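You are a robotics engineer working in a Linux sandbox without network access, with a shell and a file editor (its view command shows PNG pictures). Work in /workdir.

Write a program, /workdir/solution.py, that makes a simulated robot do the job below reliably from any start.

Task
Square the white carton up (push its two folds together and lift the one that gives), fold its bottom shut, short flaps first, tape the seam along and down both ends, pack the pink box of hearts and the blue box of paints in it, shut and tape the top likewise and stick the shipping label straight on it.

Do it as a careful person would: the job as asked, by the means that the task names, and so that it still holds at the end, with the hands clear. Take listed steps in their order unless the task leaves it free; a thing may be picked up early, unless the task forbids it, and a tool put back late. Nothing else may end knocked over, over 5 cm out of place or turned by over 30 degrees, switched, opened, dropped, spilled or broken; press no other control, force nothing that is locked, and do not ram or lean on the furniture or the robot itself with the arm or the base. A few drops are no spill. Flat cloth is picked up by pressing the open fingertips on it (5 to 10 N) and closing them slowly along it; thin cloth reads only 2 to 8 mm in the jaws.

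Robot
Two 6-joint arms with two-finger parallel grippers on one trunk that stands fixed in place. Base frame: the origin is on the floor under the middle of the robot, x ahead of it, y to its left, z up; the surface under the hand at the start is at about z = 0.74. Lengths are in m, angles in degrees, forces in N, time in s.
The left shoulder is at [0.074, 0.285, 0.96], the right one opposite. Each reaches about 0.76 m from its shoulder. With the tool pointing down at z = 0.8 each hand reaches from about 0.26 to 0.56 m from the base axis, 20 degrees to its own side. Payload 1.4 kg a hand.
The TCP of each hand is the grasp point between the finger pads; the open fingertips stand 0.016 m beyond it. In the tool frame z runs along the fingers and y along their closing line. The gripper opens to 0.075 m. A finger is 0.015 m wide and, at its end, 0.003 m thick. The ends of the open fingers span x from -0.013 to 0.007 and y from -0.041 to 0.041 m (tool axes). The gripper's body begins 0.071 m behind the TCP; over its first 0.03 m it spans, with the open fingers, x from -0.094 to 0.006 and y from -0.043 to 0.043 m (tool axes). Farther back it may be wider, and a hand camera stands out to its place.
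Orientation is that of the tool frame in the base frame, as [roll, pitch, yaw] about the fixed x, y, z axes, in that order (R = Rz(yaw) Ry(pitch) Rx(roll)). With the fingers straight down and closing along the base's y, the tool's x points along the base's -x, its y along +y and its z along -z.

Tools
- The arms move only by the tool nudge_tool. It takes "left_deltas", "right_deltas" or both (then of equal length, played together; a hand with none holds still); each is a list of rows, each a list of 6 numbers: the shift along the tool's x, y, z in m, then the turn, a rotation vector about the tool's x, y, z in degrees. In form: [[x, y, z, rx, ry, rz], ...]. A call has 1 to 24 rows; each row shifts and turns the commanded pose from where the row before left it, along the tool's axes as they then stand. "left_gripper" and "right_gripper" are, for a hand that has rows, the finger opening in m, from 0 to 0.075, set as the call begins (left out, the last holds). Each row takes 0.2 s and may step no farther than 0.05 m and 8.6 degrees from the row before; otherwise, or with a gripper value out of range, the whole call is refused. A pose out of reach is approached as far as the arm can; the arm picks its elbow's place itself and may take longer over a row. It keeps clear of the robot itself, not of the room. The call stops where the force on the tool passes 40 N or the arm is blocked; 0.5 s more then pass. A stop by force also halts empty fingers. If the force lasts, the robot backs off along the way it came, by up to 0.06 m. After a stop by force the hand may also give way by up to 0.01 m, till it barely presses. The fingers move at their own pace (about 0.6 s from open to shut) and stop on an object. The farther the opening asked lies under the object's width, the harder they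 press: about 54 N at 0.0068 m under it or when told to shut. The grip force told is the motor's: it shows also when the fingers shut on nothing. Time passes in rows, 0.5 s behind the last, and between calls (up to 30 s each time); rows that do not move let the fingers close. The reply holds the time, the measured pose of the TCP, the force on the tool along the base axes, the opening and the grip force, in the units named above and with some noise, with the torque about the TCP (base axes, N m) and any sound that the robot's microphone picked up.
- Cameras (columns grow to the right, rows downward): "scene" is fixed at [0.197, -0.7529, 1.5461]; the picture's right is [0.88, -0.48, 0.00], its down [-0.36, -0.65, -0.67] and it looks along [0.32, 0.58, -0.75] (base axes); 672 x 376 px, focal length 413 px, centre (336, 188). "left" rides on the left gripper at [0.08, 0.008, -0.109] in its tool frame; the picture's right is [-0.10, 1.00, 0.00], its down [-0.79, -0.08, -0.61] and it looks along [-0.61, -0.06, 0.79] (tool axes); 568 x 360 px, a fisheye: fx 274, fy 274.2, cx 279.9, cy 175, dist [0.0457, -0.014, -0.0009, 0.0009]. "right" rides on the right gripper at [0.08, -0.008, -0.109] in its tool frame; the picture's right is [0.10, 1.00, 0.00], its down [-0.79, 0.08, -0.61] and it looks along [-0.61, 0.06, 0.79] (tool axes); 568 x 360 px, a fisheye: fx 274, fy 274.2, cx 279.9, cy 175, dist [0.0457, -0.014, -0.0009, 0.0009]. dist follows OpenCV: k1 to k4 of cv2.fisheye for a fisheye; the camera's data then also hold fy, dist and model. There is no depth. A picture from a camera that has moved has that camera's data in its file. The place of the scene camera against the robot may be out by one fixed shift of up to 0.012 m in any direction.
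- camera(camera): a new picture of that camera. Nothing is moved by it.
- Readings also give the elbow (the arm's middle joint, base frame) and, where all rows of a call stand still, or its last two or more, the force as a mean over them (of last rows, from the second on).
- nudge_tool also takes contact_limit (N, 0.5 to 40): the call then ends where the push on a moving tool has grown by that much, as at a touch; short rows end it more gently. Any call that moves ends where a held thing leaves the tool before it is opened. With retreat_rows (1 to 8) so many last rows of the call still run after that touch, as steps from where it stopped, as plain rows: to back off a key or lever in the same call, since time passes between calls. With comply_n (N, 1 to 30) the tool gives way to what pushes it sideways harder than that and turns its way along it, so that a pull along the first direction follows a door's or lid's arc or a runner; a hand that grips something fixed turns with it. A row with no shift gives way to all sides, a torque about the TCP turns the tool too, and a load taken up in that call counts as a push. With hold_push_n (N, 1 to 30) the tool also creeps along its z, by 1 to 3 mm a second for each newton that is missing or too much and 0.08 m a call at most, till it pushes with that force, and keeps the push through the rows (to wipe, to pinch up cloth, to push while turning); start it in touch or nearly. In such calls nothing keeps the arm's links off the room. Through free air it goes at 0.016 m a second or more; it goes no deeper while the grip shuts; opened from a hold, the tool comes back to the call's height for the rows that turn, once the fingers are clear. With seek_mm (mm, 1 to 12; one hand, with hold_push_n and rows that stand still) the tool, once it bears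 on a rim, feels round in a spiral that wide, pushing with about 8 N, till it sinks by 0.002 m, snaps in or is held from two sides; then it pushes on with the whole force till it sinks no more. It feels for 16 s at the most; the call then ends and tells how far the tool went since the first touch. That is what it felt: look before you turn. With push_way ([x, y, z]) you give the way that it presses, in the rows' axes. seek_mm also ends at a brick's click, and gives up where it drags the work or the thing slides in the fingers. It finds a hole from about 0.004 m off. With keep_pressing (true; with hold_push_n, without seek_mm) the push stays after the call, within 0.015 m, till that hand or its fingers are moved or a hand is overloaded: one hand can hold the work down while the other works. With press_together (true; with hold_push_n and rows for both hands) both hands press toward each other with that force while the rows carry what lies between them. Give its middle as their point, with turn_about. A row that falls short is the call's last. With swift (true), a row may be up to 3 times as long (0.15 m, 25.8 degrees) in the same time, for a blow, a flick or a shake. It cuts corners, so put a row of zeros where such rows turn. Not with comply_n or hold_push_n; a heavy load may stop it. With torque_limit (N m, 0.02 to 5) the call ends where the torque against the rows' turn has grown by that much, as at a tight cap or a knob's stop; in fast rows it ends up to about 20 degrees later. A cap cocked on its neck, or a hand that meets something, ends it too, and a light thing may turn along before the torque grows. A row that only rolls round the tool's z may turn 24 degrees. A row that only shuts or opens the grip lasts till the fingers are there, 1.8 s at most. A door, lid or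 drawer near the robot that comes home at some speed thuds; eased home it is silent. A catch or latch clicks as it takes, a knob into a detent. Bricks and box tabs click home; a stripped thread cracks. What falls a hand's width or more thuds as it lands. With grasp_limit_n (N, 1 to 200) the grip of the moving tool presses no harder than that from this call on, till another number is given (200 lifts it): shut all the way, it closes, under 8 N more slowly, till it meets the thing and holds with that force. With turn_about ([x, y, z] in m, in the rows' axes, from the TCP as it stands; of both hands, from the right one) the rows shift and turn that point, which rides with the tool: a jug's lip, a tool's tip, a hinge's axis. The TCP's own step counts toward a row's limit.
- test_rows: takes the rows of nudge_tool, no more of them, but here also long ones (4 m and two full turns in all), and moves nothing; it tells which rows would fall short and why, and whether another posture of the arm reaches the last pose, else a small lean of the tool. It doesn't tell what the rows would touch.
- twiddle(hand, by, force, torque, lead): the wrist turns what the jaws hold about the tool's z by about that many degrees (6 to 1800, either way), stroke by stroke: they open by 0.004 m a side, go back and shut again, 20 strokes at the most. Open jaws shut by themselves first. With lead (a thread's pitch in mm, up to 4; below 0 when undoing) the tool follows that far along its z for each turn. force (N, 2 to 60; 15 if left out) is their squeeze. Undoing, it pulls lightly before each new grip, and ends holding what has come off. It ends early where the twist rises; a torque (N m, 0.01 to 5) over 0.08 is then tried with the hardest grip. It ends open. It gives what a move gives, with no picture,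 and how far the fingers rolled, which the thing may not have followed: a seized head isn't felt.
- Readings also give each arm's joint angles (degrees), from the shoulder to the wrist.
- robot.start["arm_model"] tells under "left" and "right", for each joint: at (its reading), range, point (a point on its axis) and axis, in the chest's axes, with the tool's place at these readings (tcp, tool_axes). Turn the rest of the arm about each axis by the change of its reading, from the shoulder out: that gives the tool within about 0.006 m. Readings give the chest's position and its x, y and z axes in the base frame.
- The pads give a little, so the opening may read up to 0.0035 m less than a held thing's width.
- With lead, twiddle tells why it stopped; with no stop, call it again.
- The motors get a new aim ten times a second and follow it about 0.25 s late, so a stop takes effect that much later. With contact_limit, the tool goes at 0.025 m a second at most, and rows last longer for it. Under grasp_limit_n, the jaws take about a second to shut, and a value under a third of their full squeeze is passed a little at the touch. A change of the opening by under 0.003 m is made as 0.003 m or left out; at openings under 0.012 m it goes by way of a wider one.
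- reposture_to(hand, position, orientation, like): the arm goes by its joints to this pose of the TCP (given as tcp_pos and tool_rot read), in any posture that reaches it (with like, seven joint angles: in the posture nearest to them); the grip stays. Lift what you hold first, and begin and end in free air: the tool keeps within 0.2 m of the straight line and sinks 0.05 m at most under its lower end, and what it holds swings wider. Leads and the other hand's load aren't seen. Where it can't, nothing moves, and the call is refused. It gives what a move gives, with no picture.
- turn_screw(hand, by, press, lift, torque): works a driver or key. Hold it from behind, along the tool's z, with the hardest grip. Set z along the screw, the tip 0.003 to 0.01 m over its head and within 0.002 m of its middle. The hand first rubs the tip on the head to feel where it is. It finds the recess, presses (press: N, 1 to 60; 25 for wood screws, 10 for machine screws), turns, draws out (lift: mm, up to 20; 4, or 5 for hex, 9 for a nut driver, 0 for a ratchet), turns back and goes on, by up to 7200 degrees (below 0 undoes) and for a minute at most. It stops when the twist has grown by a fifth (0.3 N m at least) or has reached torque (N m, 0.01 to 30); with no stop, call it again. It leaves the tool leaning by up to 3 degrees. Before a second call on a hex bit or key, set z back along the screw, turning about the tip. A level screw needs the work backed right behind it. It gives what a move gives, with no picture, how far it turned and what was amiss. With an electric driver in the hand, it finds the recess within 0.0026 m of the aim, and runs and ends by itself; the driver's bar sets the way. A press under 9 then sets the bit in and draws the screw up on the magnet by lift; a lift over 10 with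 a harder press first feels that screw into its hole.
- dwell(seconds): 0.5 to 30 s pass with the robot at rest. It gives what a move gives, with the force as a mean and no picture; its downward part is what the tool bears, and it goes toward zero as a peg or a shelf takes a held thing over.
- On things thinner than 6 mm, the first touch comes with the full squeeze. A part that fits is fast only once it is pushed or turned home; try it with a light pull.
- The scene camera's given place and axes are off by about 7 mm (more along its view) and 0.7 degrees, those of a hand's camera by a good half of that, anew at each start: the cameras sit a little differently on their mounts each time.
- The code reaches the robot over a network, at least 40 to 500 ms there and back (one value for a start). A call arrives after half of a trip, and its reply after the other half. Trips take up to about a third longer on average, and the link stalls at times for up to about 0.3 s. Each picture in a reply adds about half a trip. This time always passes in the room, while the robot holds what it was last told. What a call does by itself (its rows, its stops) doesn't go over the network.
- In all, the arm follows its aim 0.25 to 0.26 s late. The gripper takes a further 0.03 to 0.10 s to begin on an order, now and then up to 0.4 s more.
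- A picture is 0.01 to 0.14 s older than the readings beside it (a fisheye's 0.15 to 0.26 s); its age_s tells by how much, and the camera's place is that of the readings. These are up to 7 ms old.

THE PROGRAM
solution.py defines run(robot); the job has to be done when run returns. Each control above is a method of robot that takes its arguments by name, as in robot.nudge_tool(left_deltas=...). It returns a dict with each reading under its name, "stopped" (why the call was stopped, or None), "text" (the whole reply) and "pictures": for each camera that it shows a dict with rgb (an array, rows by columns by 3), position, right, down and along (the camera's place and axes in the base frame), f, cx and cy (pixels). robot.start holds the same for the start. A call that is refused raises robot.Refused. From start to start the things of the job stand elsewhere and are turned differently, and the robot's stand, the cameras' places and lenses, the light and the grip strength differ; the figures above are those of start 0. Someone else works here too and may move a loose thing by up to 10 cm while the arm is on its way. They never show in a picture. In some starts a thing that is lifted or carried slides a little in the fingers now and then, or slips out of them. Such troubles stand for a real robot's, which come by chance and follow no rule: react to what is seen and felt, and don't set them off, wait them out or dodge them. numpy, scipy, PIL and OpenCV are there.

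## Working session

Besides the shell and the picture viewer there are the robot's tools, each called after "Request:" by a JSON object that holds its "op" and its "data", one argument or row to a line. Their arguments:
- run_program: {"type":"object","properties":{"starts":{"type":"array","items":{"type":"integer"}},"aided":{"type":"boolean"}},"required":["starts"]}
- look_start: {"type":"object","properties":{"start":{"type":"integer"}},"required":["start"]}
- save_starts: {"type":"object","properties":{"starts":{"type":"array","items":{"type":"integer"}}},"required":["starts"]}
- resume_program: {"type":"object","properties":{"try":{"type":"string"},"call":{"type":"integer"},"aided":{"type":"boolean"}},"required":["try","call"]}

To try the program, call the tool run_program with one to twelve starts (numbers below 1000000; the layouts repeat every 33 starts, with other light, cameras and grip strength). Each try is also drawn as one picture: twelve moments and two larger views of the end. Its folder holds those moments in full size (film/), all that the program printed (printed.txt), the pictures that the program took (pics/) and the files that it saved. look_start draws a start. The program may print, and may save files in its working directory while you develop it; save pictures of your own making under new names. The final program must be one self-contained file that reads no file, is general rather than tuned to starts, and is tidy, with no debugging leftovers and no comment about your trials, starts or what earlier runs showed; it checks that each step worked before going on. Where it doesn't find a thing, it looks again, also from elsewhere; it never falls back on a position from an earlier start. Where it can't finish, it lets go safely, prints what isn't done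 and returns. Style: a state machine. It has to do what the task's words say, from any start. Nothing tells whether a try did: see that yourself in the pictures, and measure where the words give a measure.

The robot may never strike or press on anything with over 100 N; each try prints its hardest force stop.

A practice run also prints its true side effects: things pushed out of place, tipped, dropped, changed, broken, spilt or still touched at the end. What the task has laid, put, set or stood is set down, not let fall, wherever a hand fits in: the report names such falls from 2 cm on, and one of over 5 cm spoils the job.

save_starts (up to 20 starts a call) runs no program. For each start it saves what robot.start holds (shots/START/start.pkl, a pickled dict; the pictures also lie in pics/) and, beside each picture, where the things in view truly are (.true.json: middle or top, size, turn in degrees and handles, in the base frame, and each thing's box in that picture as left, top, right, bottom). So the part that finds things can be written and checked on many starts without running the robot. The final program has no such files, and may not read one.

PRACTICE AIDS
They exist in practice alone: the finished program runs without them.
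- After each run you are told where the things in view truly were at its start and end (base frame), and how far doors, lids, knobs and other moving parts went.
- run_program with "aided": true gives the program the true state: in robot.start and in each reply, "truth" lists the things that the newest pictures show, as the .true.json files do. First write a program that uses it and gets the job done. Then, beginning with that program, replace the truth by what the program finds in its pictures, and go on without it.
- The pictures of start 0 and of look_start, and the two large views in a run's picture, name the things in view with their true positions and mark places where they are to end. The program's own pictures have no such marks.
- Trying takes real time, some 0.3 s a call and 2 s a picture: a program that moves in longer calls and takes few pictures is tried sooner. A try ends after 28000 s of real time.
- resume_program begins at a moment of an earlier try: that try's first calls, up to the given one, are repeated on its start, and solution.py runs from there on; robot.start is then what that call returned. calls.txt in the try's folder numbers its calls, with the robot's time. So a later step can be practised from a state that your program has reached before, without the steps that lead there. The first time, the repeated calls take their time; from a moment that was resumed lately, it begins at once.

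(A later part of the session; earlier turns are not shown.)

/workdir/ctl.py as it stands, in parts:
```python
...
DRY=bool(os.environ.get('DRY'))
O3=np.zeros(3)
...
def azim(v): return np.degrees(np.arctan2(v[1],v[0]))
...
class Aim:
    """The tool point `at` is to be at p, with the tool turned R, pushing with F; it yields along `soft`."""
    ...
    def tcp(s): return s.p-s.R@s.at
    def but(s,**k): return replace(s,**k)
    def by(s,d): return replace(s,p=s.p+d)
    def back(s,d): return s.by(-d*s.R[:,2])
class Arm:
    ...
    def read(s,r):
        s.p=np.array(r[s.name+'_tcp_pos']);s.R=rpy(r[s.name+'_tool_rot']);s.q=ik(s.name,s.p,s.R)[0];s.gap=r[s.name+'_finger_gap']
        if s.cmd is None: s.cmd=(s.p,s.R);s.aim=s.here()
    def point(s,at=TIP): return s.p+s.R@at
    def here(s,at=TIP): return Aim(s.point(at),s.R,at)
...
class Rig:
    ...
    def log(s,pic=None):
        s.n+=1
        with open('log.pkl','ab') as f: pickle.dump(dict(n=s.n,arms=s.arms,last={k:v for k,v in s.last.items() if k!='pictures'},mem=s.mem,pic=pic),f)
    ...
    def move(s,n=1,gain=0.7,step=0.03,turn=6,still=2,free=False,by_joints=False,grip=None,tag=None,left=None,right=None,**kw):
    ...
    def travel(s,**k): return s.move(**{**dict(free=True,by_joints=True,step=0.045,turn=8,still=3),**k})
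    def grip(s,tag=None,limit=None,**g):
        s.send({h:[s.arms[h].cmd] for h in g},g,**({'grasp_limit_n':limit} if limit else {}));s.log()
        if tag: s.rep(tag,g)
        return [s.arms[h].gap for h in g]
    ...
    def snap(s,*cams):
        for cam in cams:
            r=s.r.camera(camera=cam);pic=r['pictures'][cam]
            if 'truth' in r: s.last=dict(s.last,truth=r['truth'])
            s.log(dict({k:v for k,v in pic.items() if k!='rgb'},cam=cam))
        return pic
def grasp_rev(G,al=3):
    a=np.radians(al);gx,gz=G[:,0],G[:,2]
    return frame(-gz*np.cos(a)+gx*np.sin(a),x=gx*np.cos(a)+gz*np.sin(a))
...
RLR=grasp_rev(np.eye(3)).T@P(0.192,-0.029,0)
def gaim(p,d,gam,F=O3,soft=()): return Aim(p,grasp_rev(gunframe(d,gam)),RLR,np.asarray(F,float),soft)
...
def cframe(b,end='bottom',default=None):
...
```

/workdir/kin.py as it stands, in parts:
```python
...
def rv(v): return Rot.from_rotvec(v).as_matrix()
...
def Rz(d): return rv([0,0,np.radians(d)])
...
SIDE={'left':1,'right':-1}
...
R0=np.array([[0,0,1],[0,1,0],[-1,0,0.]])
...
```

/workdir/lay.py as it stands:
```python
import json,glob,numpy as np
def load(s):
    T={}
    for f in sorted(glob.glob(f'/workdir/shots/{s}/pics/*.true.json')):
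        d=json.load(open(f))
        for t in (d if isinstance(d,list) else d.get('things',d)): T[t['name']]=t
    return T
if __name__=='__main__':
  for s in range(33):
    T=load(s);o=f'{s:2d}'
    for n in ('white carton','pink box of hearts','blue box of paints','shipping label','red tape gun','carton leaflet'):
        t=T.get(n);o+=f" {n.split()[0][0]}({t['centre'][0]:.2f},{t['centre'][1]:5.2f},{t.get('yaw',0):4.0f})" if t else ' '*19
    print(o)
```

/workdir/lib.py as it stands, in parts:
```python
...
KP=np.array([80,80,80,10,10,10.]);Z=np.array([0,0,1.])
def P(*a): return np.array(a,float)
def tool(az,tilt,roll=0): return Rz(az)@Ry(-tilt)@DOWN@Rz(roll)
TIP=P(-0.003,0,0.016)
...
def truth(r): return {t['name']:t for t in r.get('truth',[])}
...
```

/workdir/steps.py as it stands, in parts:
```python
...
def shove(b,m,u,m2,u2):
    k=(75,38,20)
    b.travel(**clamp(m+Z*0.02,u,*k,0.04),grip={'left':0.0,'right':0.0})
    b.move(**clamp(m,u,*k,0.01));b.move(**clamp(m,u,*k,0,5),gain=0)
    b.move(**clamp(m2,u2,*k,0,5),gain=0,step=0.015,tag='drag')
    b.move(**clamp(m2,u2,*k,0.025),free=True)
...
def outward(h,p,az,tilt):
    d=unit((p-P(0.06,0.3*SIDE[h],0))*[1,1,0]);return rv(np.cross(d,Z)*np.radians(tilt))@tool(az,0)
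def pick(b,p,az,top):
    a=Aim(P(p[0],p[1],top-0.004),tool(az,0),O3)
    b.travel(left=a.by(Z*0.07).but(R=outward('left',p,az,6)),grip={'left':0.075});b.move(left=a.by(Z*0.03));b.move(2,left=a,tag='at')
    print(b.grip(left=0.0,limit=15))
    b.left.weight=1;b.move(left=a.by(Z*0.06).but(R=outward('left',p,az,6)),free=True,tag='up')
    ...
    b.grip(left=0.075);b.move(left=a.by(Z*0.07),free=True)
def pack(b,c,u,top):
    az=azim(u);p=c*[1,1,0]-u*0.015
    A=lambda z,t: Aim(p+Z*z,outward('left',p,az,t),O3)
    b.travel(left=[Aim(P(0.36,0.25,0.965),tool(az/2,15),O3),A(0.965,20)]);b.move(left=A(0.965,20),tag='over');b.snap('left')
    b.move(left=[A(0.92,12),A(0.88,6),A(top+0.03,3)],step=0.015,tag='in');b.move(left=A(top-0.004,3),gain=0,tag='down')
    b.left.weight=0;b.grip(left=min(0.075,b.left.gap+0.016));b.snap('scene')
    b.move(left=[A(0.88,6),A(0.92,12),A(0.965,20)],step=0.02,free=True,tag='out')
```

```bash
cd /workdir; cat >> steps.py <<'E'
OTHER={'left':'right','right':'left'}
def pad(R,d,gap): return TIP+P(0,np.sign(-d@R[:,1])*gap/2,0)
def padpush(b,h,hinge,d,R,a1,gap=0.06,r=0.05,F=4.5,tag='p'):
    AT=pad(R,d,gap);o=OTHER[h];hold=b.arms[o].aim
    def at(a,r,F=0):
        a=np.radians(a);return Aim(hinge+r*(np.sin(a)*d+np.cos(a)*Z),R,AT,F*(np.cos(a)*d-np.sin(a)*Z))
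    b.move(**{h:Aim(hinge-d*0.02+Z*0.052,R,AT)},grip={h:gap},tag=tag+'pre')
    for A in np.array_split(np.linspace(0,a1,13),3):
        b.move(**{h:[at(a,r,F*min(1,0.3+a/30)) for a in A],o:[hold.but(F=hold.F-d*3*np.clip(min(a/15,np.cos(np.radians(a))*1.2),0,1)) for a in A]},gain=0.3,tag=(tag,round(A[-1])))
    p=b.arms[h].point(AT)
    b.move(**{h:[Aim(p+Z*0.02,R,AT),Aim(p*[1,1,0]+Z*(hinge[2]+0.06),R,AT)],o:hold},free=True,tag=tag+'rel')
def shortflaps(b,where):
    c,u,v=where();phi=azim(u)
    RR=tool(phi+90,28);RL=rv(-v*np.radians(22))@tool(phi+90,20);far=c+u*0.102-Z*0.004;near=c-u*0.102-Z*0.004
    b.travel(right=Aim(far+Z*0.10,RR),left=Aim(near+Z*0.10-u*0.02,RL,pad(RL,u,0.06)),grip={'left':0.06,'right':0.06})
    b.move(2,right=Aim(far+Z*0.035,RR));print(b.grip(right=0.0))
    b.move(right=Aim(far+Z*0.035,RR,F=-Z*3),gain=0,tag='pinch')
    padpush(b,'left',near,u,RL,112,tag='near')
    c,u,v=where();near=c-u*0.102-Z*0.004;far=c+u*0.102-Z*0.004
    b.move(left=[Aim(near-u*0.04+Z*0.05,RL),Aim(near-u*0.025-Z*0.015,RL)],grip={'left':0.0},free=True)
    b.move(left=Aim(near-u*0.004-Z*0.015,RL),tag='stop')
    b.move(right=Aim(far+Z*0.045,RR),gain=0,grip={'right':0.06},still=4)
    padpush(b,'right',far,-u,RR,112,tag='far')
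    b.move(left=[Aim(near-u*0.03-Z*0.01,RL),Aim(near-u*0.05+Z*0.06,RL)],right=Aim(far+u*0.04+Z*0.09,RR),free=True,tag='off')
def rollaim(c,u,h,lam,g,ins=0.035,ip=0.014,z=0,F=0,soft=False,tilt=68):
    s=SIDE[h];e=-s;v=np.cross(Z,u);R0=tool(azim(s*u)+0.15*lam*(h=='left'),tilt);R=rv(R0[:,2]*np.radians(lam))@R0
    d=ins/np.sin(np.radians(tilt));at=P(0.007,np.sign(-s*v@R0[:,1])*g/2,0.016-d)
    return Aim(c+e*u*0.1+s*v*(0.071-ip)+Z*(z-0.002+0.008*np.sin(np.radians(lam))),R,at,-Z*F,[Z] if soft else ())
def longflaps(b,where):
    c,u,v=where()
    A=lambda *a,**k: {h:rollaim(c,u,h,*a,**k) for h in SIDE}
    pre=A(0,0.05,ip=0.025,z=0.045)
    b.travel(**{h:a.back(0.075) for h,a in pre.items()},grip={h:0.05 for h in SIDE});b.move(**{h:a.back(0.06) for h,a in pre.items()},tag='pre')
    b.move(**pre,tag='in')
    b.move(**A(0,0.05,ip=0.025,F=3),gain=0.3)
    b.move(**A(0,0.05,ip=0.025,F=7,soft=True),tag='down',gain=0.5)
    b.move(**A(0,0.022,F=7,soft=True),grip={h:0.022 for h in SIDE},tag='close',gain=0.5)
    for lam in (20,40,55,70,82): b.move(**A(lam,0.022,F=7,soft=True),tag=lam,gain=0.5)
    b.left.bias[:]=0
    b.move(left=A(45,0.03,F=4,soft=True)['left'],grip={'left':0.03},gain=0.3,tag='unroll')
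    b.move(left=A(10,0.05,ip=0.03,z=0.005)['left'],grip={'left':0.05},gain=0.3,tag='unroll')
    b.move(left=Aim(c-u*0.06+v*0.04+Z*0.058,tool(azim(u),60)),grip={'left':0.075},free=True,tag='up')
    c2,u2,v2=where();R=tool(azim(u2),55);p=c2-u2*0.03
    b.move(left=Aim(p+Z*0.056,R),tag='over')
    for z,F in ((0.04,2),(0.028,4)): b.move(left=Aim(p+Z*z,R,F=-Z*F),gain=0.5,tag=z)
    b.right.bias[:]=0
    b.move(right=A(82,0.034,F=2,soft=True)['right'],grip={'right':0.034},gain=0,tag='ropen')
    b.move(right=A(82,0.034,z=0.003)['right'].back(0.06),free=True,tag='rout')
    for z,F in ((0.016,8),(0.006,11)): b.move(left=Aim(p+Z*z,R,F=-Z*F),grip={'left':0.06},gain=0.5,tag=z)
    b.move(left=Aim(c2,R,F=-Z*11,soft=[Z]),grip={'left':0.045},gain=0.5)
    b.move(left=Aim(c2,R,F=-Z*15,soft=[Z]),gain=0.5,tag='hold')
def takegun(b,p2,yaw):
    G2=Rz(yaw);g=Aim(p2,grasp_rev(G2),O3);r=b.right
    b.travel(right=g.by(Z*0.1),grip={'right':0.06});b.move(right=g.by(Z*0.035));b.move(2,right=g,tag='rev')
    print(b.grip(right=0.0,limit=200));r.weight=4.5;r.cg=g.R.T@G2@P(0.075,0.02,0)
    b.move(right=g.by(Z*0.12),free=True)
def putgun(b,p2,yaw):
    r=b.right;g=Aim(p2,grasp_rev(Rz(yaw)),O3)
    b.travel(right=g.by(Z*0.12));b.move(2,right=g.by(Z*0.012));r.weight=1;b.move(right=g,gain=0);r.weight=0
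    b.grip(right=0.06);b.move(right=g.by(Z*0.1),free=True)
def tape(b,where):
    c,u,v=where();d=-u;r=b.right;l=b.left;z0=c[2];phi=azim(u)
    A=lambda a,z,g,F=O3,soft=(): gaim(c+u*a+Z*z,d,g,F,soft)
    rol=lambda: np.array([u,v,Z])@(r.point(RLR)-c)
    b.travel(right=A(0.2,0.03,-15));b.move(2,right=A(0.135,-0.05,-15),tag='pre')
    b.move(right=A(0.122,-0.05,-15))
    b.move(right=A(0.115,-0.05,-15,d*4),gain=0.3,tag='touch')
    for z in (-0.03,-0.014): b.move(right=A(0.115,z,-15,d*4,[u]),gain=0.5,tag=z)
    a=rol()[0]
    b.move(right=A(a,-0.012,-15,d*1.5),gain=0.5,tag='ease')
    for i in range(4):
        b.move(right=A(a,0.018,-15,Z*1),gain=0.7,tag='up')
        if rol()[2]>0.014: break
    b.move(right=A(a-0.02,0.018,-15,d*1),gain=0.5,tag='over')
    b.move(right=A(a-0.025,0.015,-15,-Z*10),gain=0.3,tag='on')
    b.move(right=A(0.06,0.015,-12,d*1.5-Z*10,[Z]),gain=0.5,tag='top')
    h=l.here();l.aim=h
    W=[Aim(P(0.32,0.45,0.98),tool(25,40)),Aim(P(0.42,0.40,z0+0.25),tool(10,68)),Aim(c+P(0.05,0.16,0.26),tool(-30,68)),Aim(c-v*0.03+Z*0.13,tool(phi+42,52,-20)),Aim(c-v*0.035+Z*0.02,tool(phi+44,35,-32))]
    b.move(left=[h.by(Z*0.02),h.by(Z*0.04-u*0.15)],free=True)
    b.travel(left=W[0],grip={'left':0.04},tag='away')
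    for a,g in ((0.03,-5),(-0.005,5),(-0.035,20),(-0.06,38),(-0.078,56),(-0.086,72)): b.move(right=A(a,0.015,g,d*1.5-Z*(10 if g<50 else 7),[Z]),gain=0.5,tag=a)
    b.travel(left=W[1:],tag='over')
    b.move(2,left=W[-1].by(-Z*0.02).but(F=-Z*14),gain=0.3,tag='hold')
    b.snap('scene')
    z1=rol()[2]
    for a in np.arange(-0.094,-0.132,-0.006):
        b.move(right=A(a,z1,72,d*1-Z*5),gain=0,tag=round(a,3))
        if rol()[2]<z1-0.005: break
    a=rol()[0]
    for z in (-0.005,-0.02,-0.035,-0.05,-0.058): b.move(right=A(a,z,72,-Z*1.5+u*4.5,[u]),gain=0.4,tag=z)
    b.move(right=A(rol()[0],-0.058,72),gain=0.3,tag='ease')
    b.travel(left=W[::-1],step=0.03,tag='away')
    a=rol()[0];b.heard=[]
    for g in (60,50,42,34,26):
        b.move(right=A(a-0.003,-0.058,g),gain=0.5,tag=g)
        if 'snap' in ''.join(b.heard): break
    b.move(right=[A(a-0.02,-0.05,g),A(a-0.02,0.06,g)],tag='off')
    b.travel(right=[A(0,0.07,10),A(0.2,0.05,-10)])
E
python3 - <<'E'
s=open('/workdir/steps.py').read()
a=s.index('def pack');b=s.index('OTHER=')
s=s[:a]+'''def pack(b,c,u,top):
    az=azim(u);v=np.cross(Z,u);p=c*[1,1,0]-u*0.022
    A=lambda z,t,lean: Aim(p+Z*z,outward('left',p,0,t)@tool(0,0).T@tool(az,-lean),O3)
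    b.travel(left=[Aim(P(0.36,0.25,0.965),tool(az/2,15),O3),A(0.965,20,0)]);b.move(left=A(0.965,20,0),tag='over');b.snap('left')
    b.move(left=[A(0.92,12,0),A(0.88,6,2),A(top+0.03,1,7)],step=0.015,tag='in');b.move(left=A(top,1,7),gain=0,tag='down')
    b.left.weight=0;b.grip(left=min(0.075,b.left.gap+0.016));b.snap('left')
    b.move(left=[A(0.88,6,2),A(0.92,12,0),A(0.965,20,0)],step=0.02,free=True,tag='out')
'''+s[b:]
open('/workdir/steps.py','w').write(s)
E
cat > solution.py <<'E'
import sys; sys.path.insert(0,'/workdir')
from steps import *
def run(robot):
    b=Rig(robot,('054_start18',240));r=b.right;l=b.left
    st=[P(0.376,0,0.844),-88]
    def where():
        if not DRY: b.snap('scene')
        c,u,v=cframe(b,'top',st)
        if not DRY and 'white carton back top flap' not in truth(b.last): print('guess')
        return c*[1,1,0]+Z*0.844,u,v
    c,u,v=where()
    for name,top,p,az in (('pink box of hearts',0.79,P(0.326,0.359,0),2),('blue box of paints',0.825,P(0.488,0.243,0),8)):
        b.travel(left=Aim(p+Z*0.88,outward('left',p,az,12)),grip={'left':0.075})
        if not DRY: b.snap('left','scene');t=truth(b.last)[name];p=P(*t['centre']);az=(t['yaw']%180)-90;print(p,az)
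        pick(b,p,az,top=0.78 if top<0.8 else 0.775);pack(b,c,u,top)
        if not DRY: print(truth(b.last).get(name,{}).get('centre'))
        b.travel(left=Aim(P(0.36,0.25,0.95),tool(-40,20,0)))
    b.travel(right=Aim(P(0.38,-0.26,0.90),tool(40,45,0)),left=Aim(P(0.40,0.2,0.90),tool(-65,50,0)))
    shove(b,c-Z*0.035,u,P(0.40,-0.07,0.809),Rz(-88)[:,0]);st[0]=P(0.4,-0.07,0.844)
    b.move(left=l.aim.by(Z*0.14+P(0,0.03,0)),right=r.aim.by(Z*0.14-P(0,0.03,0)),free=True)
    shortflaps(b,where);b.snap('left')
    longflaps(b,where);b.snap('left','scene')
E
python3 dry.py
```

```text
] 0d F[-2 0 4] BW=92 Bb=90 Fb=90 Lb=90 |[0.447, 0.006, 0.792] y-88 t90
#297 farrel l e[0 0 0] 0d F[0 0 0] r e[0 0 0] 0d F[1 0 -3] BW=92 Bb=90 Fb=90 Lb=90 |[0.447, 0.006, 0.792] y-88 t90
#298 off l e[0 0 0] 0d F[2 -2 -5] r e[0 0 0] 0d F[1 0 -1] BW=92 Bb=90 Fb=90 Lb=90 |[0.447, 0.006, 0.792] y-88 t90

  File "/workdir/ctl.py", line 122, in travel
    def travel(s,**k): return s.move(**{**dict(free=True,by_joints=True,step=0.045,turn=8,still=3),**k})
                              ~~~~~~^^^^^^^^^^^^^^^^^^^^^^^^^^^^^^^^^^^^^^^^^^^^^^^^^^^^^^^^^^^^^^^^^^^^
  File "/workdir/ctl.py", line 104, in move
    Q={h:[ik(h,*s.arms[h].cmd)[0]]+s.arms[h].commands(paths[h]) for h in ways};poses={h:[] for h in ways}
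                                   ~~~~~~~~~~~~~~~~~~^^^^^^^^^^
  File "/workdir/ctl.py", line 50, in commands
    if margin<0: raise RuntimeError(f'!! reach {s.name} {margin:.1f} {q.round()} {a.p.round(3)}')
                 ^^^^^^^^^^^^^^^^^^^^^^^^^^^^^^^^^^^^^^^^^^^^^^^^^^^^^^^^^^^^^^^^^^^^^^^^^^^^^^^^
RuntimeError: !! reach right -4.7 [ -12.   19.  116.   75.   26. -123.] [ 0.36  -0.241  0.915]
```

```bash
cd /workdir; python3 - <<'E'
from steps import *
for z in (0.844,0.914):
 for y in (-0.07,-0.04):
  c=P(0.40,y,z);u=Rz(-88)[:,0]
  for h in SIDE:
    print(z,y,h,*[ik(h,a.tcp(),a.R)[0][3:].round() for a in (rollaim(c,u,h,15,0.05,ip=.025,z=.045).back(0.06),rollaim(c,u,h,15,0.05,ip=.025),rollaim(c,u,h,82,0.022),rollaim(c,u,h,82,0.034).back(0.06))])
E
```

```text
0.844 -0.07 left [  8.  29. -63.] [-14.  34. -52.] [ -43.   45. -105.] [ -34.   39. -112.]
0.844 -0.07 right [  70.   24. -100.] [ 27.  22. -72.] [ 34.  22. -12.] [ 62.  24. -34.]
0.844 -0.04 left [ 16.  26. -70.] [-10.  31. -58.] [ -41.   42. -109.] [ -29.   35. -117.]
0.844 -0.04 right [ 56.  22. -86.] [ 11.  23. -57.] [19. 22.  1.] [ 50.  23. -22.]
0.914 -0.07 left [ 23.  29. -63.] [ -1.  34. -52.] [ -27.   45. -105.] [ -16.   39. -112.]
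0.914 -0.07 right [  85.   24. -100.] [ 44.  22. -72.] [ 48.  22. -12.] [ 76.  24. -34.]
0.914 -0.04 left [ 30.  26. -70.] [  4.  31. -58.] [ -25.   42. -109.] [ -11.   35. -117.]
0.914 -0.04 right [ 72.  22. -86.] [ 29.  23. -57.] [34. 22.  1.] [ 64.  23. -22.]
```

```bash
cd /workdir; sed -i "s/    s=SIDE\[h\];e=-s;v=np.cross(Z,u);R0=/    lam=max(lam,15*(h=='right'));s=SIDE[h];e=-s;v=np.cross(Z,u);R0=/" steps.py; python3 dry.py
```

```text
dry ok
```

Request:
{"op": "resume_program", "data": {
  "try": "054_start18",
  "call": 240,
  "aided": true
}}

```text
start 18: the program ran to its end; ended at 631 s after 93 calls; force stops 0; side effects: ro carton back top is still touched; ro carton front top is still touched; blue box of paints was let fall 4 cm into its place; picture: runs/055_start18/film.png
truly, at the start (base frame, m): white carton middle [0.378, -0.111, 0.742], turned -94.0 degrees; pink box of hearts middle [0.339, 0.121, 0.76], turned 117.0 degrees; white carton inside top [0.334, -0.108, 0.813], turned -94.0 degrees; blue box of paints middle [0.488, 0.243, 0.757], turned -82.0 degrees; shipping label middle [0.629, 0.124, 0.815], turned -79.0 degrees; white carton front bottom flap middle [0.292, -0.105, 0.742], turned to 0.0 degrees (shut 90.0, open 0.0); white carton left bottom flap middle [0.298, -0.076, 0.748], turned to 0.0 degrees (shut 90.0, open 0.0); white carton back bottom flap middle [0.283, -0.245, 0.751], turned to 0.0 degrees (shut 90.0, open 0.0); white carton left wall middle [0.38, -0.081, 0.748], turned to 2.0 degrees (shut 90.0, open 0.0); white carton back wall middle [0.37, -0.25, 0.751], turned to 178.0 degrees (shut 90.0, open 0.0); white carton right bottom flap middle [0.285, -0.275, 0.744], turned to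 -0.0 degrees (shut 90.0, open 0.0); white carton right wall middle [0.368, -0.281, 0.744], turned to 2.0 degrees (shut 90.0, open 0.0); white carton left top flap middle [0.463, -0.086, 0.748], turned to 0.0 degrees (shut 90.0, open 0.0); white carton front top flap middle [0.465, -0.116, 0.742], turned to 0.0 degrees (shut 90.0, open 0.0); white carton back top flap middle [0.456, -0.256, 0.751], turned to 0.0 degrees (shut 90.0, open 0.0); red tape gun middle [0.455, -0.464, 0.769], turned 21.0 degrees
truly, at the end (base frame, m): white carton middle [0.443, -0.079, 0.792], turned -89.0 degrees; pink box of hearts middle [0.341, 0.288, 0.76], turned 92.0 degrees; shipping label middle [0.63, 0.124, 0.815], turned -79.0 degrees; white carton front top flap middle [0.409, -0.079, 0.854], turned to 72.6 degrees (shut 90.0, open 0.0); white carton back top flap middle [0.335, -0.085, 0.849], turned to 81.2 degrees (shut 90.0, open 0.0); white carton left top flap middle [0.371, -0.016, 0.84], turned to 89.0 degrees (shut 90.0, open 0.0); white carton right top flap middle [0.372, -0.149, 0.84], turned to 89.3 degrees (shut 90.0, open 0.0); white carton back wall middle [0.299, -0.086, 0.792], turned to 91.8 degrees (shut 90.0, open 0.0); white carton left wall middle [0.369, 0.02, 0.792], turned to 88.2 degrees (shut 90.0, open 0.0); white carton right wall middle [0.373, -0.184, 0.792], turned to 88.2 degrees (shut 90.0, open 0.0); red tape gun middle [0.37, -0.473, 0.769], turned 65.0 degrees; label feeder middle [0.662, 0.13, 0.777], turned -79.0 degrees; carton leaflet middle [0.773, -0.241, 0.873], turned -100.0 degrees
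truly, parts that move: white carton front bottom flap turns from 90 (shut) to 0 (open) degrees: 0 at the start, 0 to 90.3 on the way, 90 at the end; white carton left bottom flap turns from 90 (shut) to 0 (open) degrees: 0 at the start, 0 to 89.9 on the way, 89.7 at the end; white carton back bottom flap turns from 90 (shut) to 0 (open) degrees: 0 at the start, 0 to 90 on the way, 89.7 at the end; white carton left wall turns from 90 (shut) to 0 (open) degrees: 2 at the start, 2 to 88.2 on the way, 88.2 at the end; white carton back wall turns from 90 (shut) to 0 (open) degrees: 178 at the start, 91.8 to 178 on the way, 91.8 at the end; white carton right bottom flap turns from 90 (shut) to 0 (open) degrees: -0 at the start, -0 to 89.9 on the way, 89.7 at the end; white carton right wall turns from 90 (shut) to 0 (open) degrees: 2 at the start, 2 to 88.2 on the way, 88.2 at the end; white carton left top flap turns from 90 (shut) to 0 (open) degrees: 0 at the start, -1.4 to 121.4 on the way, 89 at the end
] r e[2 0 -1] 0d F[0 0 1] BW=92 Lb=90 Lt=64 Rt=65 |[0.451, -0.073, 0.792] y-87 t90
#312 down l e[-4 1 -8] 1d F[0 1 -6] r e[-5 0 -2] 2d F[1 0 -7] BW=92 Lb=90 Lt=111 Rt=108 |[0.451, -0.073, 0.792] y-87 t90
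#313 close l e[-2 0 -8] 1d F[1 0 -7] r e[1 -1 -3] 1d F[0 0 -6] BW=92 Lb=90 Bt=5 Lt=111 Rt=109 |[0.454, -0.074, 0.792] y-88 t90
#314 20 l e[4 -1 -7] 2d F[1 0 -7] r e[1 1 -3] 1d F[1 0 -8] BW=92 Lb=90 Bt=10 Ft=13 Lt=107 Rt=107 |[0.454, -0.073, 0.792] y-88 t90
#315 40 l e[4 0 -6] 1d F[0 0 -7] r e[1 2 -3] 1d F[0 -1 -7] BW=92 Lb=90 Bt=25 Ft=30 Lt=103 Rt=104 |[0.454, -0.071, 0.792] y-87 t90
#316 55 l e[4 1 -6] 1d F[-1 0 -6] r e[0 3 -2] 1d F[1 -2 -6] BW=92 Lb=90 Bt=37 Ft=40 Lt=101 Rt=101 |[0.454, -0.071, 0.792] y-86 t90
#317 70 l e[1 0 -5] 1d F[-3 2 -5] r e[1 3 -1] 1d F[1 -4 -6] BW=92 Lb=90 Bt=48 Ft=51 Lt=99 Rt=98 |[0.454, -0.07, 0.792] y-86 t90
#318 82 l e[0 0 -5] 0d F[-3 2 -5] r e[2 3 0] 3d F[0 -6 -4] BW=92 Lb=90 Bt=55 Ft=60 Lt=98 Rt=98 |[0.454, -0.07, 0.792] y-86 t90
   >> ['stopped in row 4 (right hand): the held thing left the tool; the commanded pose is now the measured one']
#319 unroll l e[0 0 0] 0d F[2 -2 -1] BW=92 Lb=90 Bt=56 Ft=41 Lt=94 Rt=94 |[0.454, -0.07, 0.793] y-88 t87
   >> ['stopped in row 1 (right hand): the held thing left the tool; the commanded pose is now the measured one']
#320 unroll l e[0 0 0] 0d F[2 -2 -1] BW=92 Lb=90 Bt=54 Ft=28 Lt=96 Rt=95 |[0.455, -0.069, 0.792] y-87 t89
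#321 up l e[0 -1 -2] 0d F[0 1 1] BW=92 Lb=90 Bt=53 Ft=27 Lt=87 Rt=95 |[0.454, -0.068, 0.792] y-85 t89
#323 over l e[8 3 0] 2d F[-1 -1 -1] BW=92 Lb=90 Bt=53 Ft=33 Lt=87 Rt=95 |[0.454, -0.067, 0.792] y-85 t89
#324 0.04 l e[5 0 3] 1d F[-1 -1 -2] BW=92 Lb=90 Bt=53 Ft=41 Lt=88 Rt=95 |[0.454, -0.067, 0.792] y-85 t89
#325 0.028 l e[4 -1 4] 1d F[-2 0 -4] BW=92 Lb=90 Bt=53 Ft=49 Lt=88 Rt=95 |[0.454, -0.067, 0.792] y-85 t89
#326 ropen r e[-5 6 7] 6d F[-1 -3 -4] BW=92 Lb=90 Bt=50 Ft=50 Lt=88 Rt=90 |[0.448, -0.073, 0.793] y-87 t90
#327 rout r e[-3 10 22] 10d F[-4 -2 -5] BW=92 Lb=90 Bt=48 Ft=49 Lt=88 Rt=88 |[0.443, -0.079, 0.792] y-89 t90
#328 0.016 l e[-3 -6 6] 2d F[-1 0 -10] BW=92 Lb=90 Bt=64 Ft=62 Lt=89 Rt=89 |[0.443, -0.079, 0.792] y-89 t90
#329 0.006 l e[0 -3 1] 1d F[-1 1 -12] BW=92 Lb=90 Bt=82 Ft=78 Lt=89 Rt=89 |[0.443, -0.079, 0.792] y-89 t90
   >> ['stopped in row 4 (left hand): the arm was blocked (hand on something outside); the commanded pose is now the measured one']
#331 hold l e[0 0 0] 0d F[0 0 -1] BW=92 Lb=90 Bt=84 Ft=80 Lt=89 Rt=89 |[0.443, -0.079, 0.792] y-89 t90
```

```bash
cd /workdir; ./pr 1 40; ./lp 12 -c 4 -s 0.7
```

```text
[0.326 0.359 0.76 ] 2.0
#248 at l e[2 0 0] 0d F[0 0 -1] BW=92 Rb=90 |[0.447, 0.006, 0.792] y-88 t90
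[0.0]
#250 up l e[-3 -1 3] 0d F[0 0 -3] BW=92 Rb=90 |[0.447, 0.006, 0.792] y-88 t90
#252 over l e[1 -1 4] 1d F[0 0 -1] BW=92 Rb=90 |[0.447, 0.006, 0.792] y-88 t90
#254 in l e[-2 2 3] 0d F[0 0 -2] BW=92 Bb=90 Fb=90 Lb=90 Rb=90 |[0.447, 0.006, 0.792] y-88 t90
#255 down l e[1 -1 1] 0d F[0 0 -3] BW=92 Bb=90 Fb=90 Lb=90 Rb=90 |[0.44, 0.0, 0.792] y-93 t90
#258 out l e[-1 0 -1] 0d F[0 0 0] BW=92 Bb=90 Fb=90 Lb=90 |[0.434, -0.001, 0.792] y-96 t90
[0.341, 0.288, 0.76]
[0.488 0.243 0.757] 8.0
#266 at l e[2 0 2] 1d F[0 0 0] BW=92 |[0.434, -0.001, 0.792] y-96 t90
[0.0483]
#268 up l e[0 -1 3] 0d F[0 0 -1] BW=92 |[0.434, -0.001, 0.792] y-96 t90
#270 over l e[-2 1 -4] 1d F[0 0 0] BW=92 |[0.434, -0.001, 0.792] y-96 t90
#272 in l e[0 -2 5] 1d F[0 0 -1] BW=92 Bb=90 Fb=90 Lb=90 Rb=90 |[0.435, -0.001, 0.792] y-95 t90
#273 down l e[-1 1 -3] 0d F[0 0 0] BW=92 Bb=90 Fb=90 Lb=90 Rb=90 |[0.435, -0.001, 0.792] y-95 t90
#276 out l e[-2 1 0] 0d F[0 0 -1] BW=92 Bb=90 Fb=90 Lb=90 |[0.438, -0.001, 0.792] y-94 t90
[0.37, 0.028, 0.765]
#282 drag l e[-2 -2 2] 1d F[1 -5 0] r e[11 0 4] 2d F[-1 5 0] BW=92 Bb=90 Fb=90 Lb=90 Rb=90 |[0.447, -0.066, 0.792] y-85 t90
[0.0026]
#290 pinch r e[1 0 1] 0d F[-1 0 -2] BW=92 Bb=90 Fb=90 Lb=90 Rb=90 |[0.45, -0.069, 0.792] y-87 t90
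#291 nearpre l e[-3 1 -3] 1d F[0 0 1] BW=92 Bb=90 Fb=90 Lb=90 Rb=90 |[0.45, -0.069, 0.792] y-87 t90
#292 ('near', 37) l e[-4 2 -2] 1d F[1 -4 -2] r e[1 1 1] 0d F[-1 3 -2] BW=92 Bb=90 Fb=90 Lb=90 Rb=90 Lt=40 |[0.45, -0.069, 0.792] y-87 t90
#293 ('near', 75) l e[-4 4 -7] 2d F[0 -1 -2] r e[2 -1 1] 0d F[-1 1 -2] BW=92 Bb=90 Fb=90 Lb=90 Rb=90 Lt=84 |[0.45, -0.069, 0.792] y-87 t90
#294 ('near', 112) l e[-4 9 -3] 2d F[0 1 -4] r e[1 0 1] 0d F[0 0 -2] BW=92 Bb=90 Fb=90 Lb=90 Rb=90 Lt=121 |[0.45, -0.069, 0.792] y-87 t90
#295 nearrel l e[-1 -1 -1] 1d F[0 0 0] r e[2 -1 1] 0d F[0 0 -3] BW=92 Bb=90 Fb=90 Lb=90 Rb=90 Lt=64 |[0.45, -0.069, 0.792] y-87 t90
#298 stop l e[-4 5 -2] 2d F[0 -1 0] BW=92 Bb=90 Fb=90 Lb=90 Rb=90 Lt=64 |[0.451, -0.071, 0.792] y-87 t90
#300 farpre r e[1 -1 1] 0d F[0 0 0] BW=92 Bb=90 Fb=90 Lb=90 Rb=90 Lt=64 |[0.451, -0.071, 0.792] y-87 t90
#301 ('far', 37) l e[-2 0 0] 0d F[0 -3 0] r e[0 -2 2] 0d F[0 4 -4] BW=92 Bb=90 Fb=90 Lb=90 Rb=90 Lt=64 Rt=36 |[0.451, -0.071, 0.792] y-87 t90
#302 ('far', 75) l e[0 1 0] 0d F[0 -2 0] r e[-2 -2 -4] 1d F[-1 1 -2] BW=92 Bb=90 Fb=90 Lb=90 Rb=90 Lt=64 Rt=84 |[0.451, -0.072, 0.793] y-87 t90
#303 ('far', 112) l e[-1 1 0] 0d F[0 -1 0] r e[-2 -7 -3] 2d F[0 -1 -4] BW=92 Bb=90 Fb=90 Lb=90 Rb=90 Lt=64 Rt=124 |[0.451, -0.072, 0.793] y-87 t90
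#304 farrel l e[0 0 0] 0d F[0 0 0] r e[1 2 0] 0d F[0 0 0] BW=92 Bb=90 Fb=90 Lb=90 Rb=90 Lt=64 Rt=65 |[0.451, -0.073, 0.792] y-87 t90
#305 off l e[-1 -1 0] 0d F[0 1 1] r e[0 -1 0] 0d F[0 0 0] BW=92 Bb=90 Fb=90 Lb=90 Rb=90 Lt=64 Rt=65 |[0.451, -0.073, 0.792] y-87 t90
#309 pre l e[-1 0 0] 0d F[0 0 0] r e[-2 1 -2] 0d F[0 -1 1] BW=92 Lb=90 Lt=64 Rt=65 |[0.451, -0.073, 0.792] y-87 t90
#310 in l e[-2 -2 -4] 1d F[0 2 2] r e[2 0 -1] 0d F[0 0 1] BW=92 Lb=90 Lt=64 Rt=65 |[0.451, -0.073, 0.792] y-87 t90
#312 down l e[-4 1 -8] 1d F[0 1 -6] r e[-5 0 -2] 2d F[1 0 -7] BW=92 Lb=90 Lt=111 Rt=108 |[0.451, -0.073, 0.792] y-87 t90
#313 close l e[-2 0 -8] 1d F[1 0 -7] r e[1 -1 -3] 1d F[0 0 -6] BW=92 Lb=90 Bt=5 Lt=111 Rt=109 |[0.454, -0.074, 0.792] y-88 t90
#314 20 l e[4 -1 -7] 2d F[1 0 -7] r e[1 1 -3] 1d F[1 0 -8] BW=92 Lb=90 Bt=10 Ft=13 Lt=107 Rt=107 |[0.454, -0.073, 0.792] y-88 t90
#315 40 l e[4 0 -6] 1d F[0 0 -7] r e[1 2 -3] 1d F[0 -1 -7] BW=92 Lb=90 Bt=25 Ft=30 Lt=103 Rt=104 |[0.454, -0.071, 0.792] y-87 t90
#316 55 l e[4 1 -6] 1d F[-1 0 -6] r e[0 3 -2] 1d F[1 -2 -6] BW=92 Lb=90 Bt=37 Ft=40 Lt=101 Rt=101 |[0.454, -0.071, 0.792] y-86 t90
```

View /workdir/v/m.png

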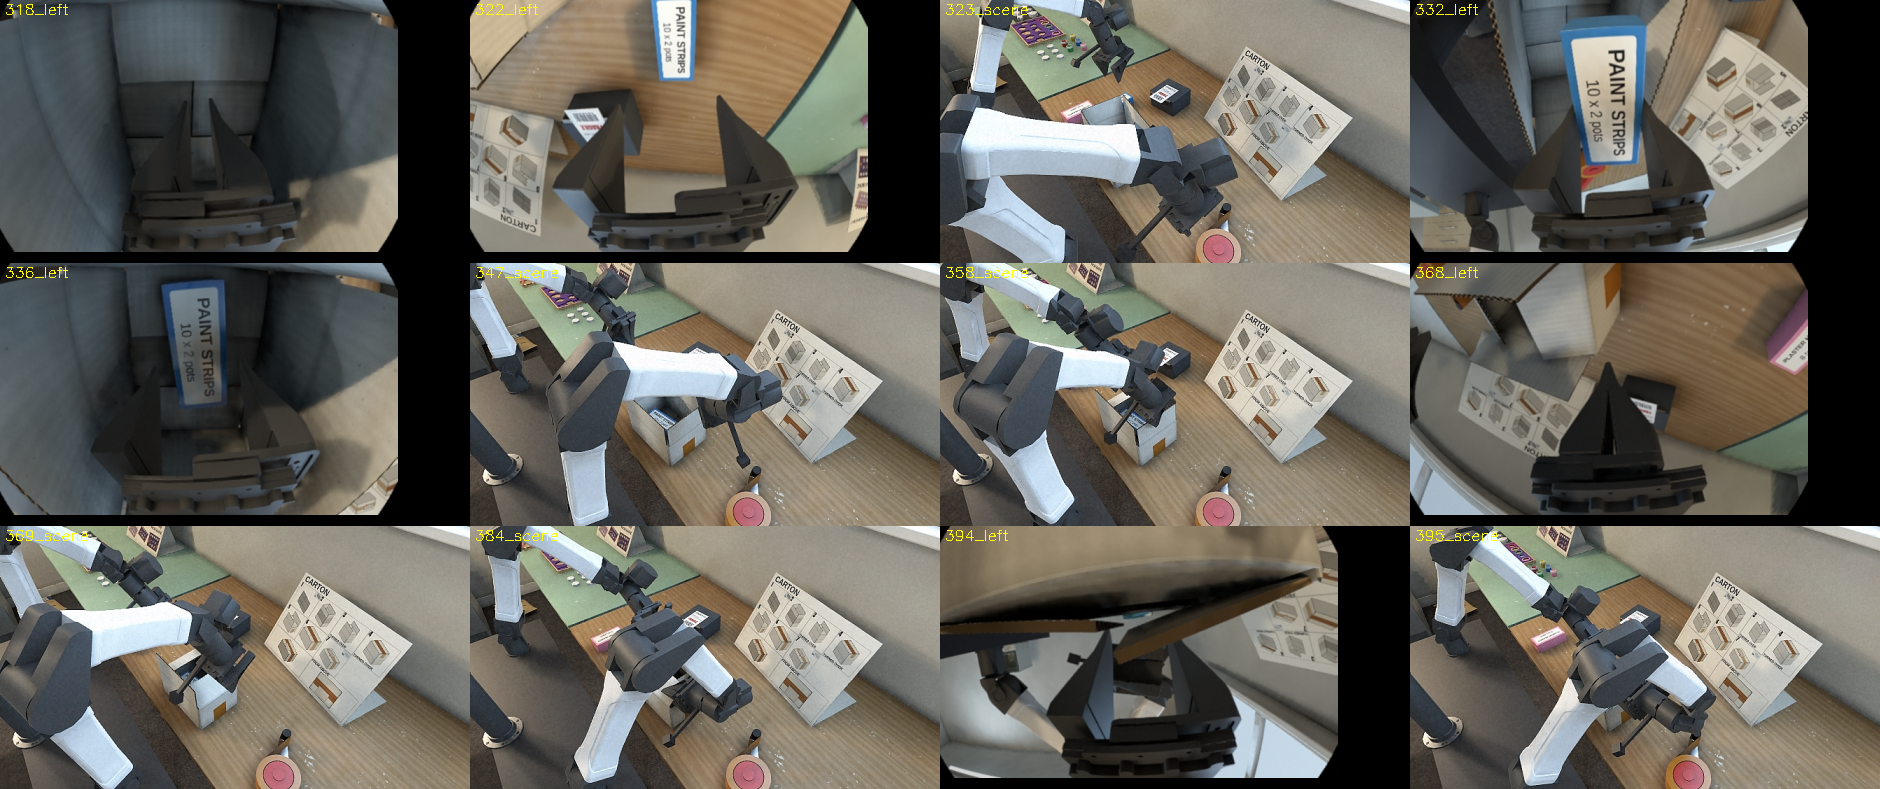

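```bash
cd /workdir; python3 - <<'E'
import pickle
from ctl import *
f=open('runs/055_start18/log.pkl','rb');L=[]
while True:
    try: L.append(pickle.load(f))
    except EOFError: break
for e in L:
    if e['pic'] or not (e['n'] in (246,247,248,281,282,293) or e['n']>=316): continue
    o=[]
    for h in SIDE:
        a=e['arms'][h];r=e['last'];W=np.r_[r[h+'_contact_force'],r[h+'_ft_torque']]
        est=-np.degrees(jac(h,a.q).T@W/KP);d=ik(h,*a.cmd)[0]-a.q
        o+=[d.round(1),(est-d).round(1)]
    print(e['n'],*o,e['last']['left_gripper_force'],e['last']['right_gripper_force'],e['last']['right_finger_gap'])
print([e['last']['text'] for e in L if e['n']==319][0])
E
```

```text
246 [-0.3  0.9 -0.8 -0.7 -0.7 -0. ] [ 0.3 -1.3 -0.1 -3.6  0.5 -0.1] [-0.4 -0.7 -0.8  0.4  0.3  0.5] [ 0.2  0.5  0.6 -0.4  0.7 -0.6] 0.1 44.8 0.0
247 [-0.1  1.3  0.3 -0.8 -0.3 -0. ] [ 0.2 -1.1 -0.2  0.7 -0.1  0.4] [-0.3 -0.7 -0.8  0.3  0.3  0.5] [ 0.1  0.4  0.3 -0.5  1.  -0.6] 0.0 44.8 0.0
248 [-0.4  1.1 -1.   0.2 -0.8 -0. ] [ 0.3 -1.2  0.5 -3.9  0.9 -0. ] [-0.3 -0.7 -0.7  0.3  0.3  0.5] [ 0.2  0.4  0.5  1.   0.5 -0.5] 0.0 44.9 0.0
281 [ 1.2  1.  -1.8 -3.1 -2.9  1. ] [ 0.  -1.2  0.8 -1.4 -0.2 -1.4] [ 1.4  1.2 -1.7 -2.2 -3.3  0.5] [-0.4 -1.5  0.7 -2.2  0.7 -0.9] 32.0 44.0 0.0
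282 [ 1.4  0.9 -2.  -4.1 -1.5  1. ] [-0.3 -1.2  0.8 -1.  -0.3 -1.1] [ 0.9  0.8 -0.5  1.5 -5.2 -0.3] [-0.1 -0.9 -0.  -4.   2.6 -0.2] 31.7 44.8 0.0
293 [ 0.4  1.5  1.1 -1.2  0.4  0.8] [ 0.1 -0.1 -0.3  1.3 -1.2 -0.5] [ 0.2  0.7  1.4  1.3 -1.2  0.9] [-0.4  0.8 -0.   3.1  0.8 -0.3] 0.1 57.9 0.0026
316 [ 0.3  3.1  2.4  6.7  1.8 -0.9] [-0.1 -0.2 -0.2  1.6  0.2  0.6] [-0.9  2.6 -0.3 -2.2  6.2  0.4] [-0.1 -1.1  0.2 -2.7  0.6 -0.8] 0.6 0.7 0.0221
317 [ 0.1  3.1  2.   7.8  1.1 -0.3] [ 0.3 -0.4  0.3  1.5 -0.7  0.6] [-1.1  2.  -0.  -2.8  6.6  0.3] [ 0.1 -0.4  0.3 -0.7  1.  -1. ] 0.1 0.4 0.0221
318 [0.2 3.  2.1 8.1 1.2 0. ] [-0.3 -0.5  0.2  0.9  0.6  0.5] [-1.5  2.3 -0.2 -3.2  6.9  1.5] [ 0.2 -0.8  0.2 -1.   0.5 -1.1] 0.0 2.5 0.0224
319 [0. 0. 0. 0. 0. 0.] [ 0.5  0.4  0.4  1.1 -0.2 -0.4] [-1.4  2.1 -0.2 -3.5 10.8  3.1] [ 1.5 -1.6  0.3  3.7 -7.1 -1. ] 0.2 25.4 0.0166
320 [0. 0. 0. 0. 0. 0.] [ 0.4  0.1  0.1  0.6 -1.1  0.6] [-1.4  2.1 -0.2 -3.1  9.9  3.1] [ 1.5 -2.   0.2  3.6 -9.4 -1.9] 0.1 4.4 0.0202
321 [-0.5  0.9 -1.3  1.3 -1.1  0.7] [-0.1 -1.   0.5 -5.   2.8 -1.1] [-1.5  2.3 -0.4 -2.7 10.1  3.6] [ 1.4 -2.   0.6  3.6 -9.4 -2.7] 0.1 4.2 0.0211
323 [ 0.8 -1.2  0.8  0.2  0.1  0.8] [-0.1  1.5  0.1  4.2 -2.6  0.4] [-1.5  2.2 -0.3 -2.9  9.9  3.9] [ 1.5 -2.   0.4  3.5 -9.  -2.8] 0.4 4.1 0.0211
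324 [ 0.8  1.9  1.3  2.1 -1.4  1. ] [-0.4 -0.5 -0.2  1.8  1.2 -0.3] [-1.5  2.2 -0.3 -2.9  9.9  3.9] [  1.7  -2.2   0.1   3.2 -11.   -2.5] 0.0 3.8 0.0211
325 [ 0.5  2.7  1.8  4.2 -0.8  1. ] [ 0.3 -0.4  0.1  1.8  0.6 -0.4] [-1.5  2.3 -0.4 -2.8  9.9  3.8] [  1.8  -2.4   0.4   4.  -10.2  -2.5] 0.8 3.7 0.0211
326 [0.5 2.7 1.6 4.1 1.1 1. ] [-0.1 -1.1 -0.4 -0.4  0.  -0.2] [-0.6 -0.5  1.3 -4.1  7.   6.8] [  1.1  -0.1  -0.9   8.6 -10.2  -5.1] 2.2 1.2 0.0346
327 [0.1 2.7 1.5 4.5 1.9 0.6] [ 0.2 -0.2  0.5  1.4  0.4 -0.3] [ -0.1  -2.9   2.7 -16.3   8.   18.5] [ -0.5   3.   -3.   14.5  -7.1 -18.9] 0.9 0.2 0.0342
328 [-0.1  3.9  3.   7.5  4.8 -0.4] [ 0.3  0.1 -0.5 -0.8  0.5  0.3] [ -0.1  -2.9   2.7 -16.4   7.9  18.8] [ -0.2   2.9  -3.   15.4  -8.5 -18.8] 0.6 0.0 0.0342
329 [-0.1  4.8  3.2 10.6  5.6 -0.3] [ 0.  -0.6  0.2  0.4 -0.4  0.6] [ -0.1  -2.9   2.7 -16.4   7.9  18.8] [ -0.4   2.8  -3.2  15.3  -8.9 -19. ] 1.1 0.1 0.0342
330 [0.4 4.3 2.3 9.5 4.5 0.9] [-0.1 -0.6  0.1 -1.7 -0.9 -0.2] [ -0.1  -2.9   2.7 -16.4   8.   18.8] [ -0.3   2.8  -3.3  14.7  -9.6 -18.9] 0.0 0.0 0.0342
331 [0. 0. 0. 0. 0. 0.] [-0.2  1.5  1.1  3.6  1.7 -0.2] [ -0.1  -2.9   2.8 -16.4   8.   18.8] [  0.2   2.9  -2.6  17.2  -7.6 -18.7] 0.1 0.0 0.0342
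time_s: 612.1
left_tcp_pos: [0.4474, -0.0001, 0.8565]
left_tool_rot: [113.0, 23.5, 23.6]
left_contact_force: [1.4, 1.1, 1.4]
left_ft_torque: [-0.05, 0.2, -0.15]
left_finger_gap: 0.0298
left_gripper_force: 0.2
left_joint angles: [27.9, 31.4, 0.0, 130.8, -42.4, 46.0, -86.4]
left_elbow: [0.1989, 0.226, 1.1851]
right_tcp_pos: [0.3349, -0.1494, 0.8612]
right_tool_rot: [108.0, 11.2, -174.0]
right_contact_force: [-1.3, -2.1, 1.9]
right_ft_torque: [0.58, -0.34, 0.24]
right_finger_gap: 0.0166
right_gripper_force: 25.4
right_joint angles: [-0.6, 33.6, 0.0, 117.8, 37.6, 17.9, -21.3]
right_elbow: [0.2261, -0.302, 1.1801]
left joints allow a turn about the tool's z of: [30.0, -210.0]
chest position: [-0.0002, 0.0001, 0.96]
chest axes: [[1.0, 0.0, 0.0001], [0.0, 1.0, 0.0], [-0.0001, 0.0, 1.0]]
stopped in row 4 (right hand): the held thing left the tool; the commanded pose is now the measured one
```

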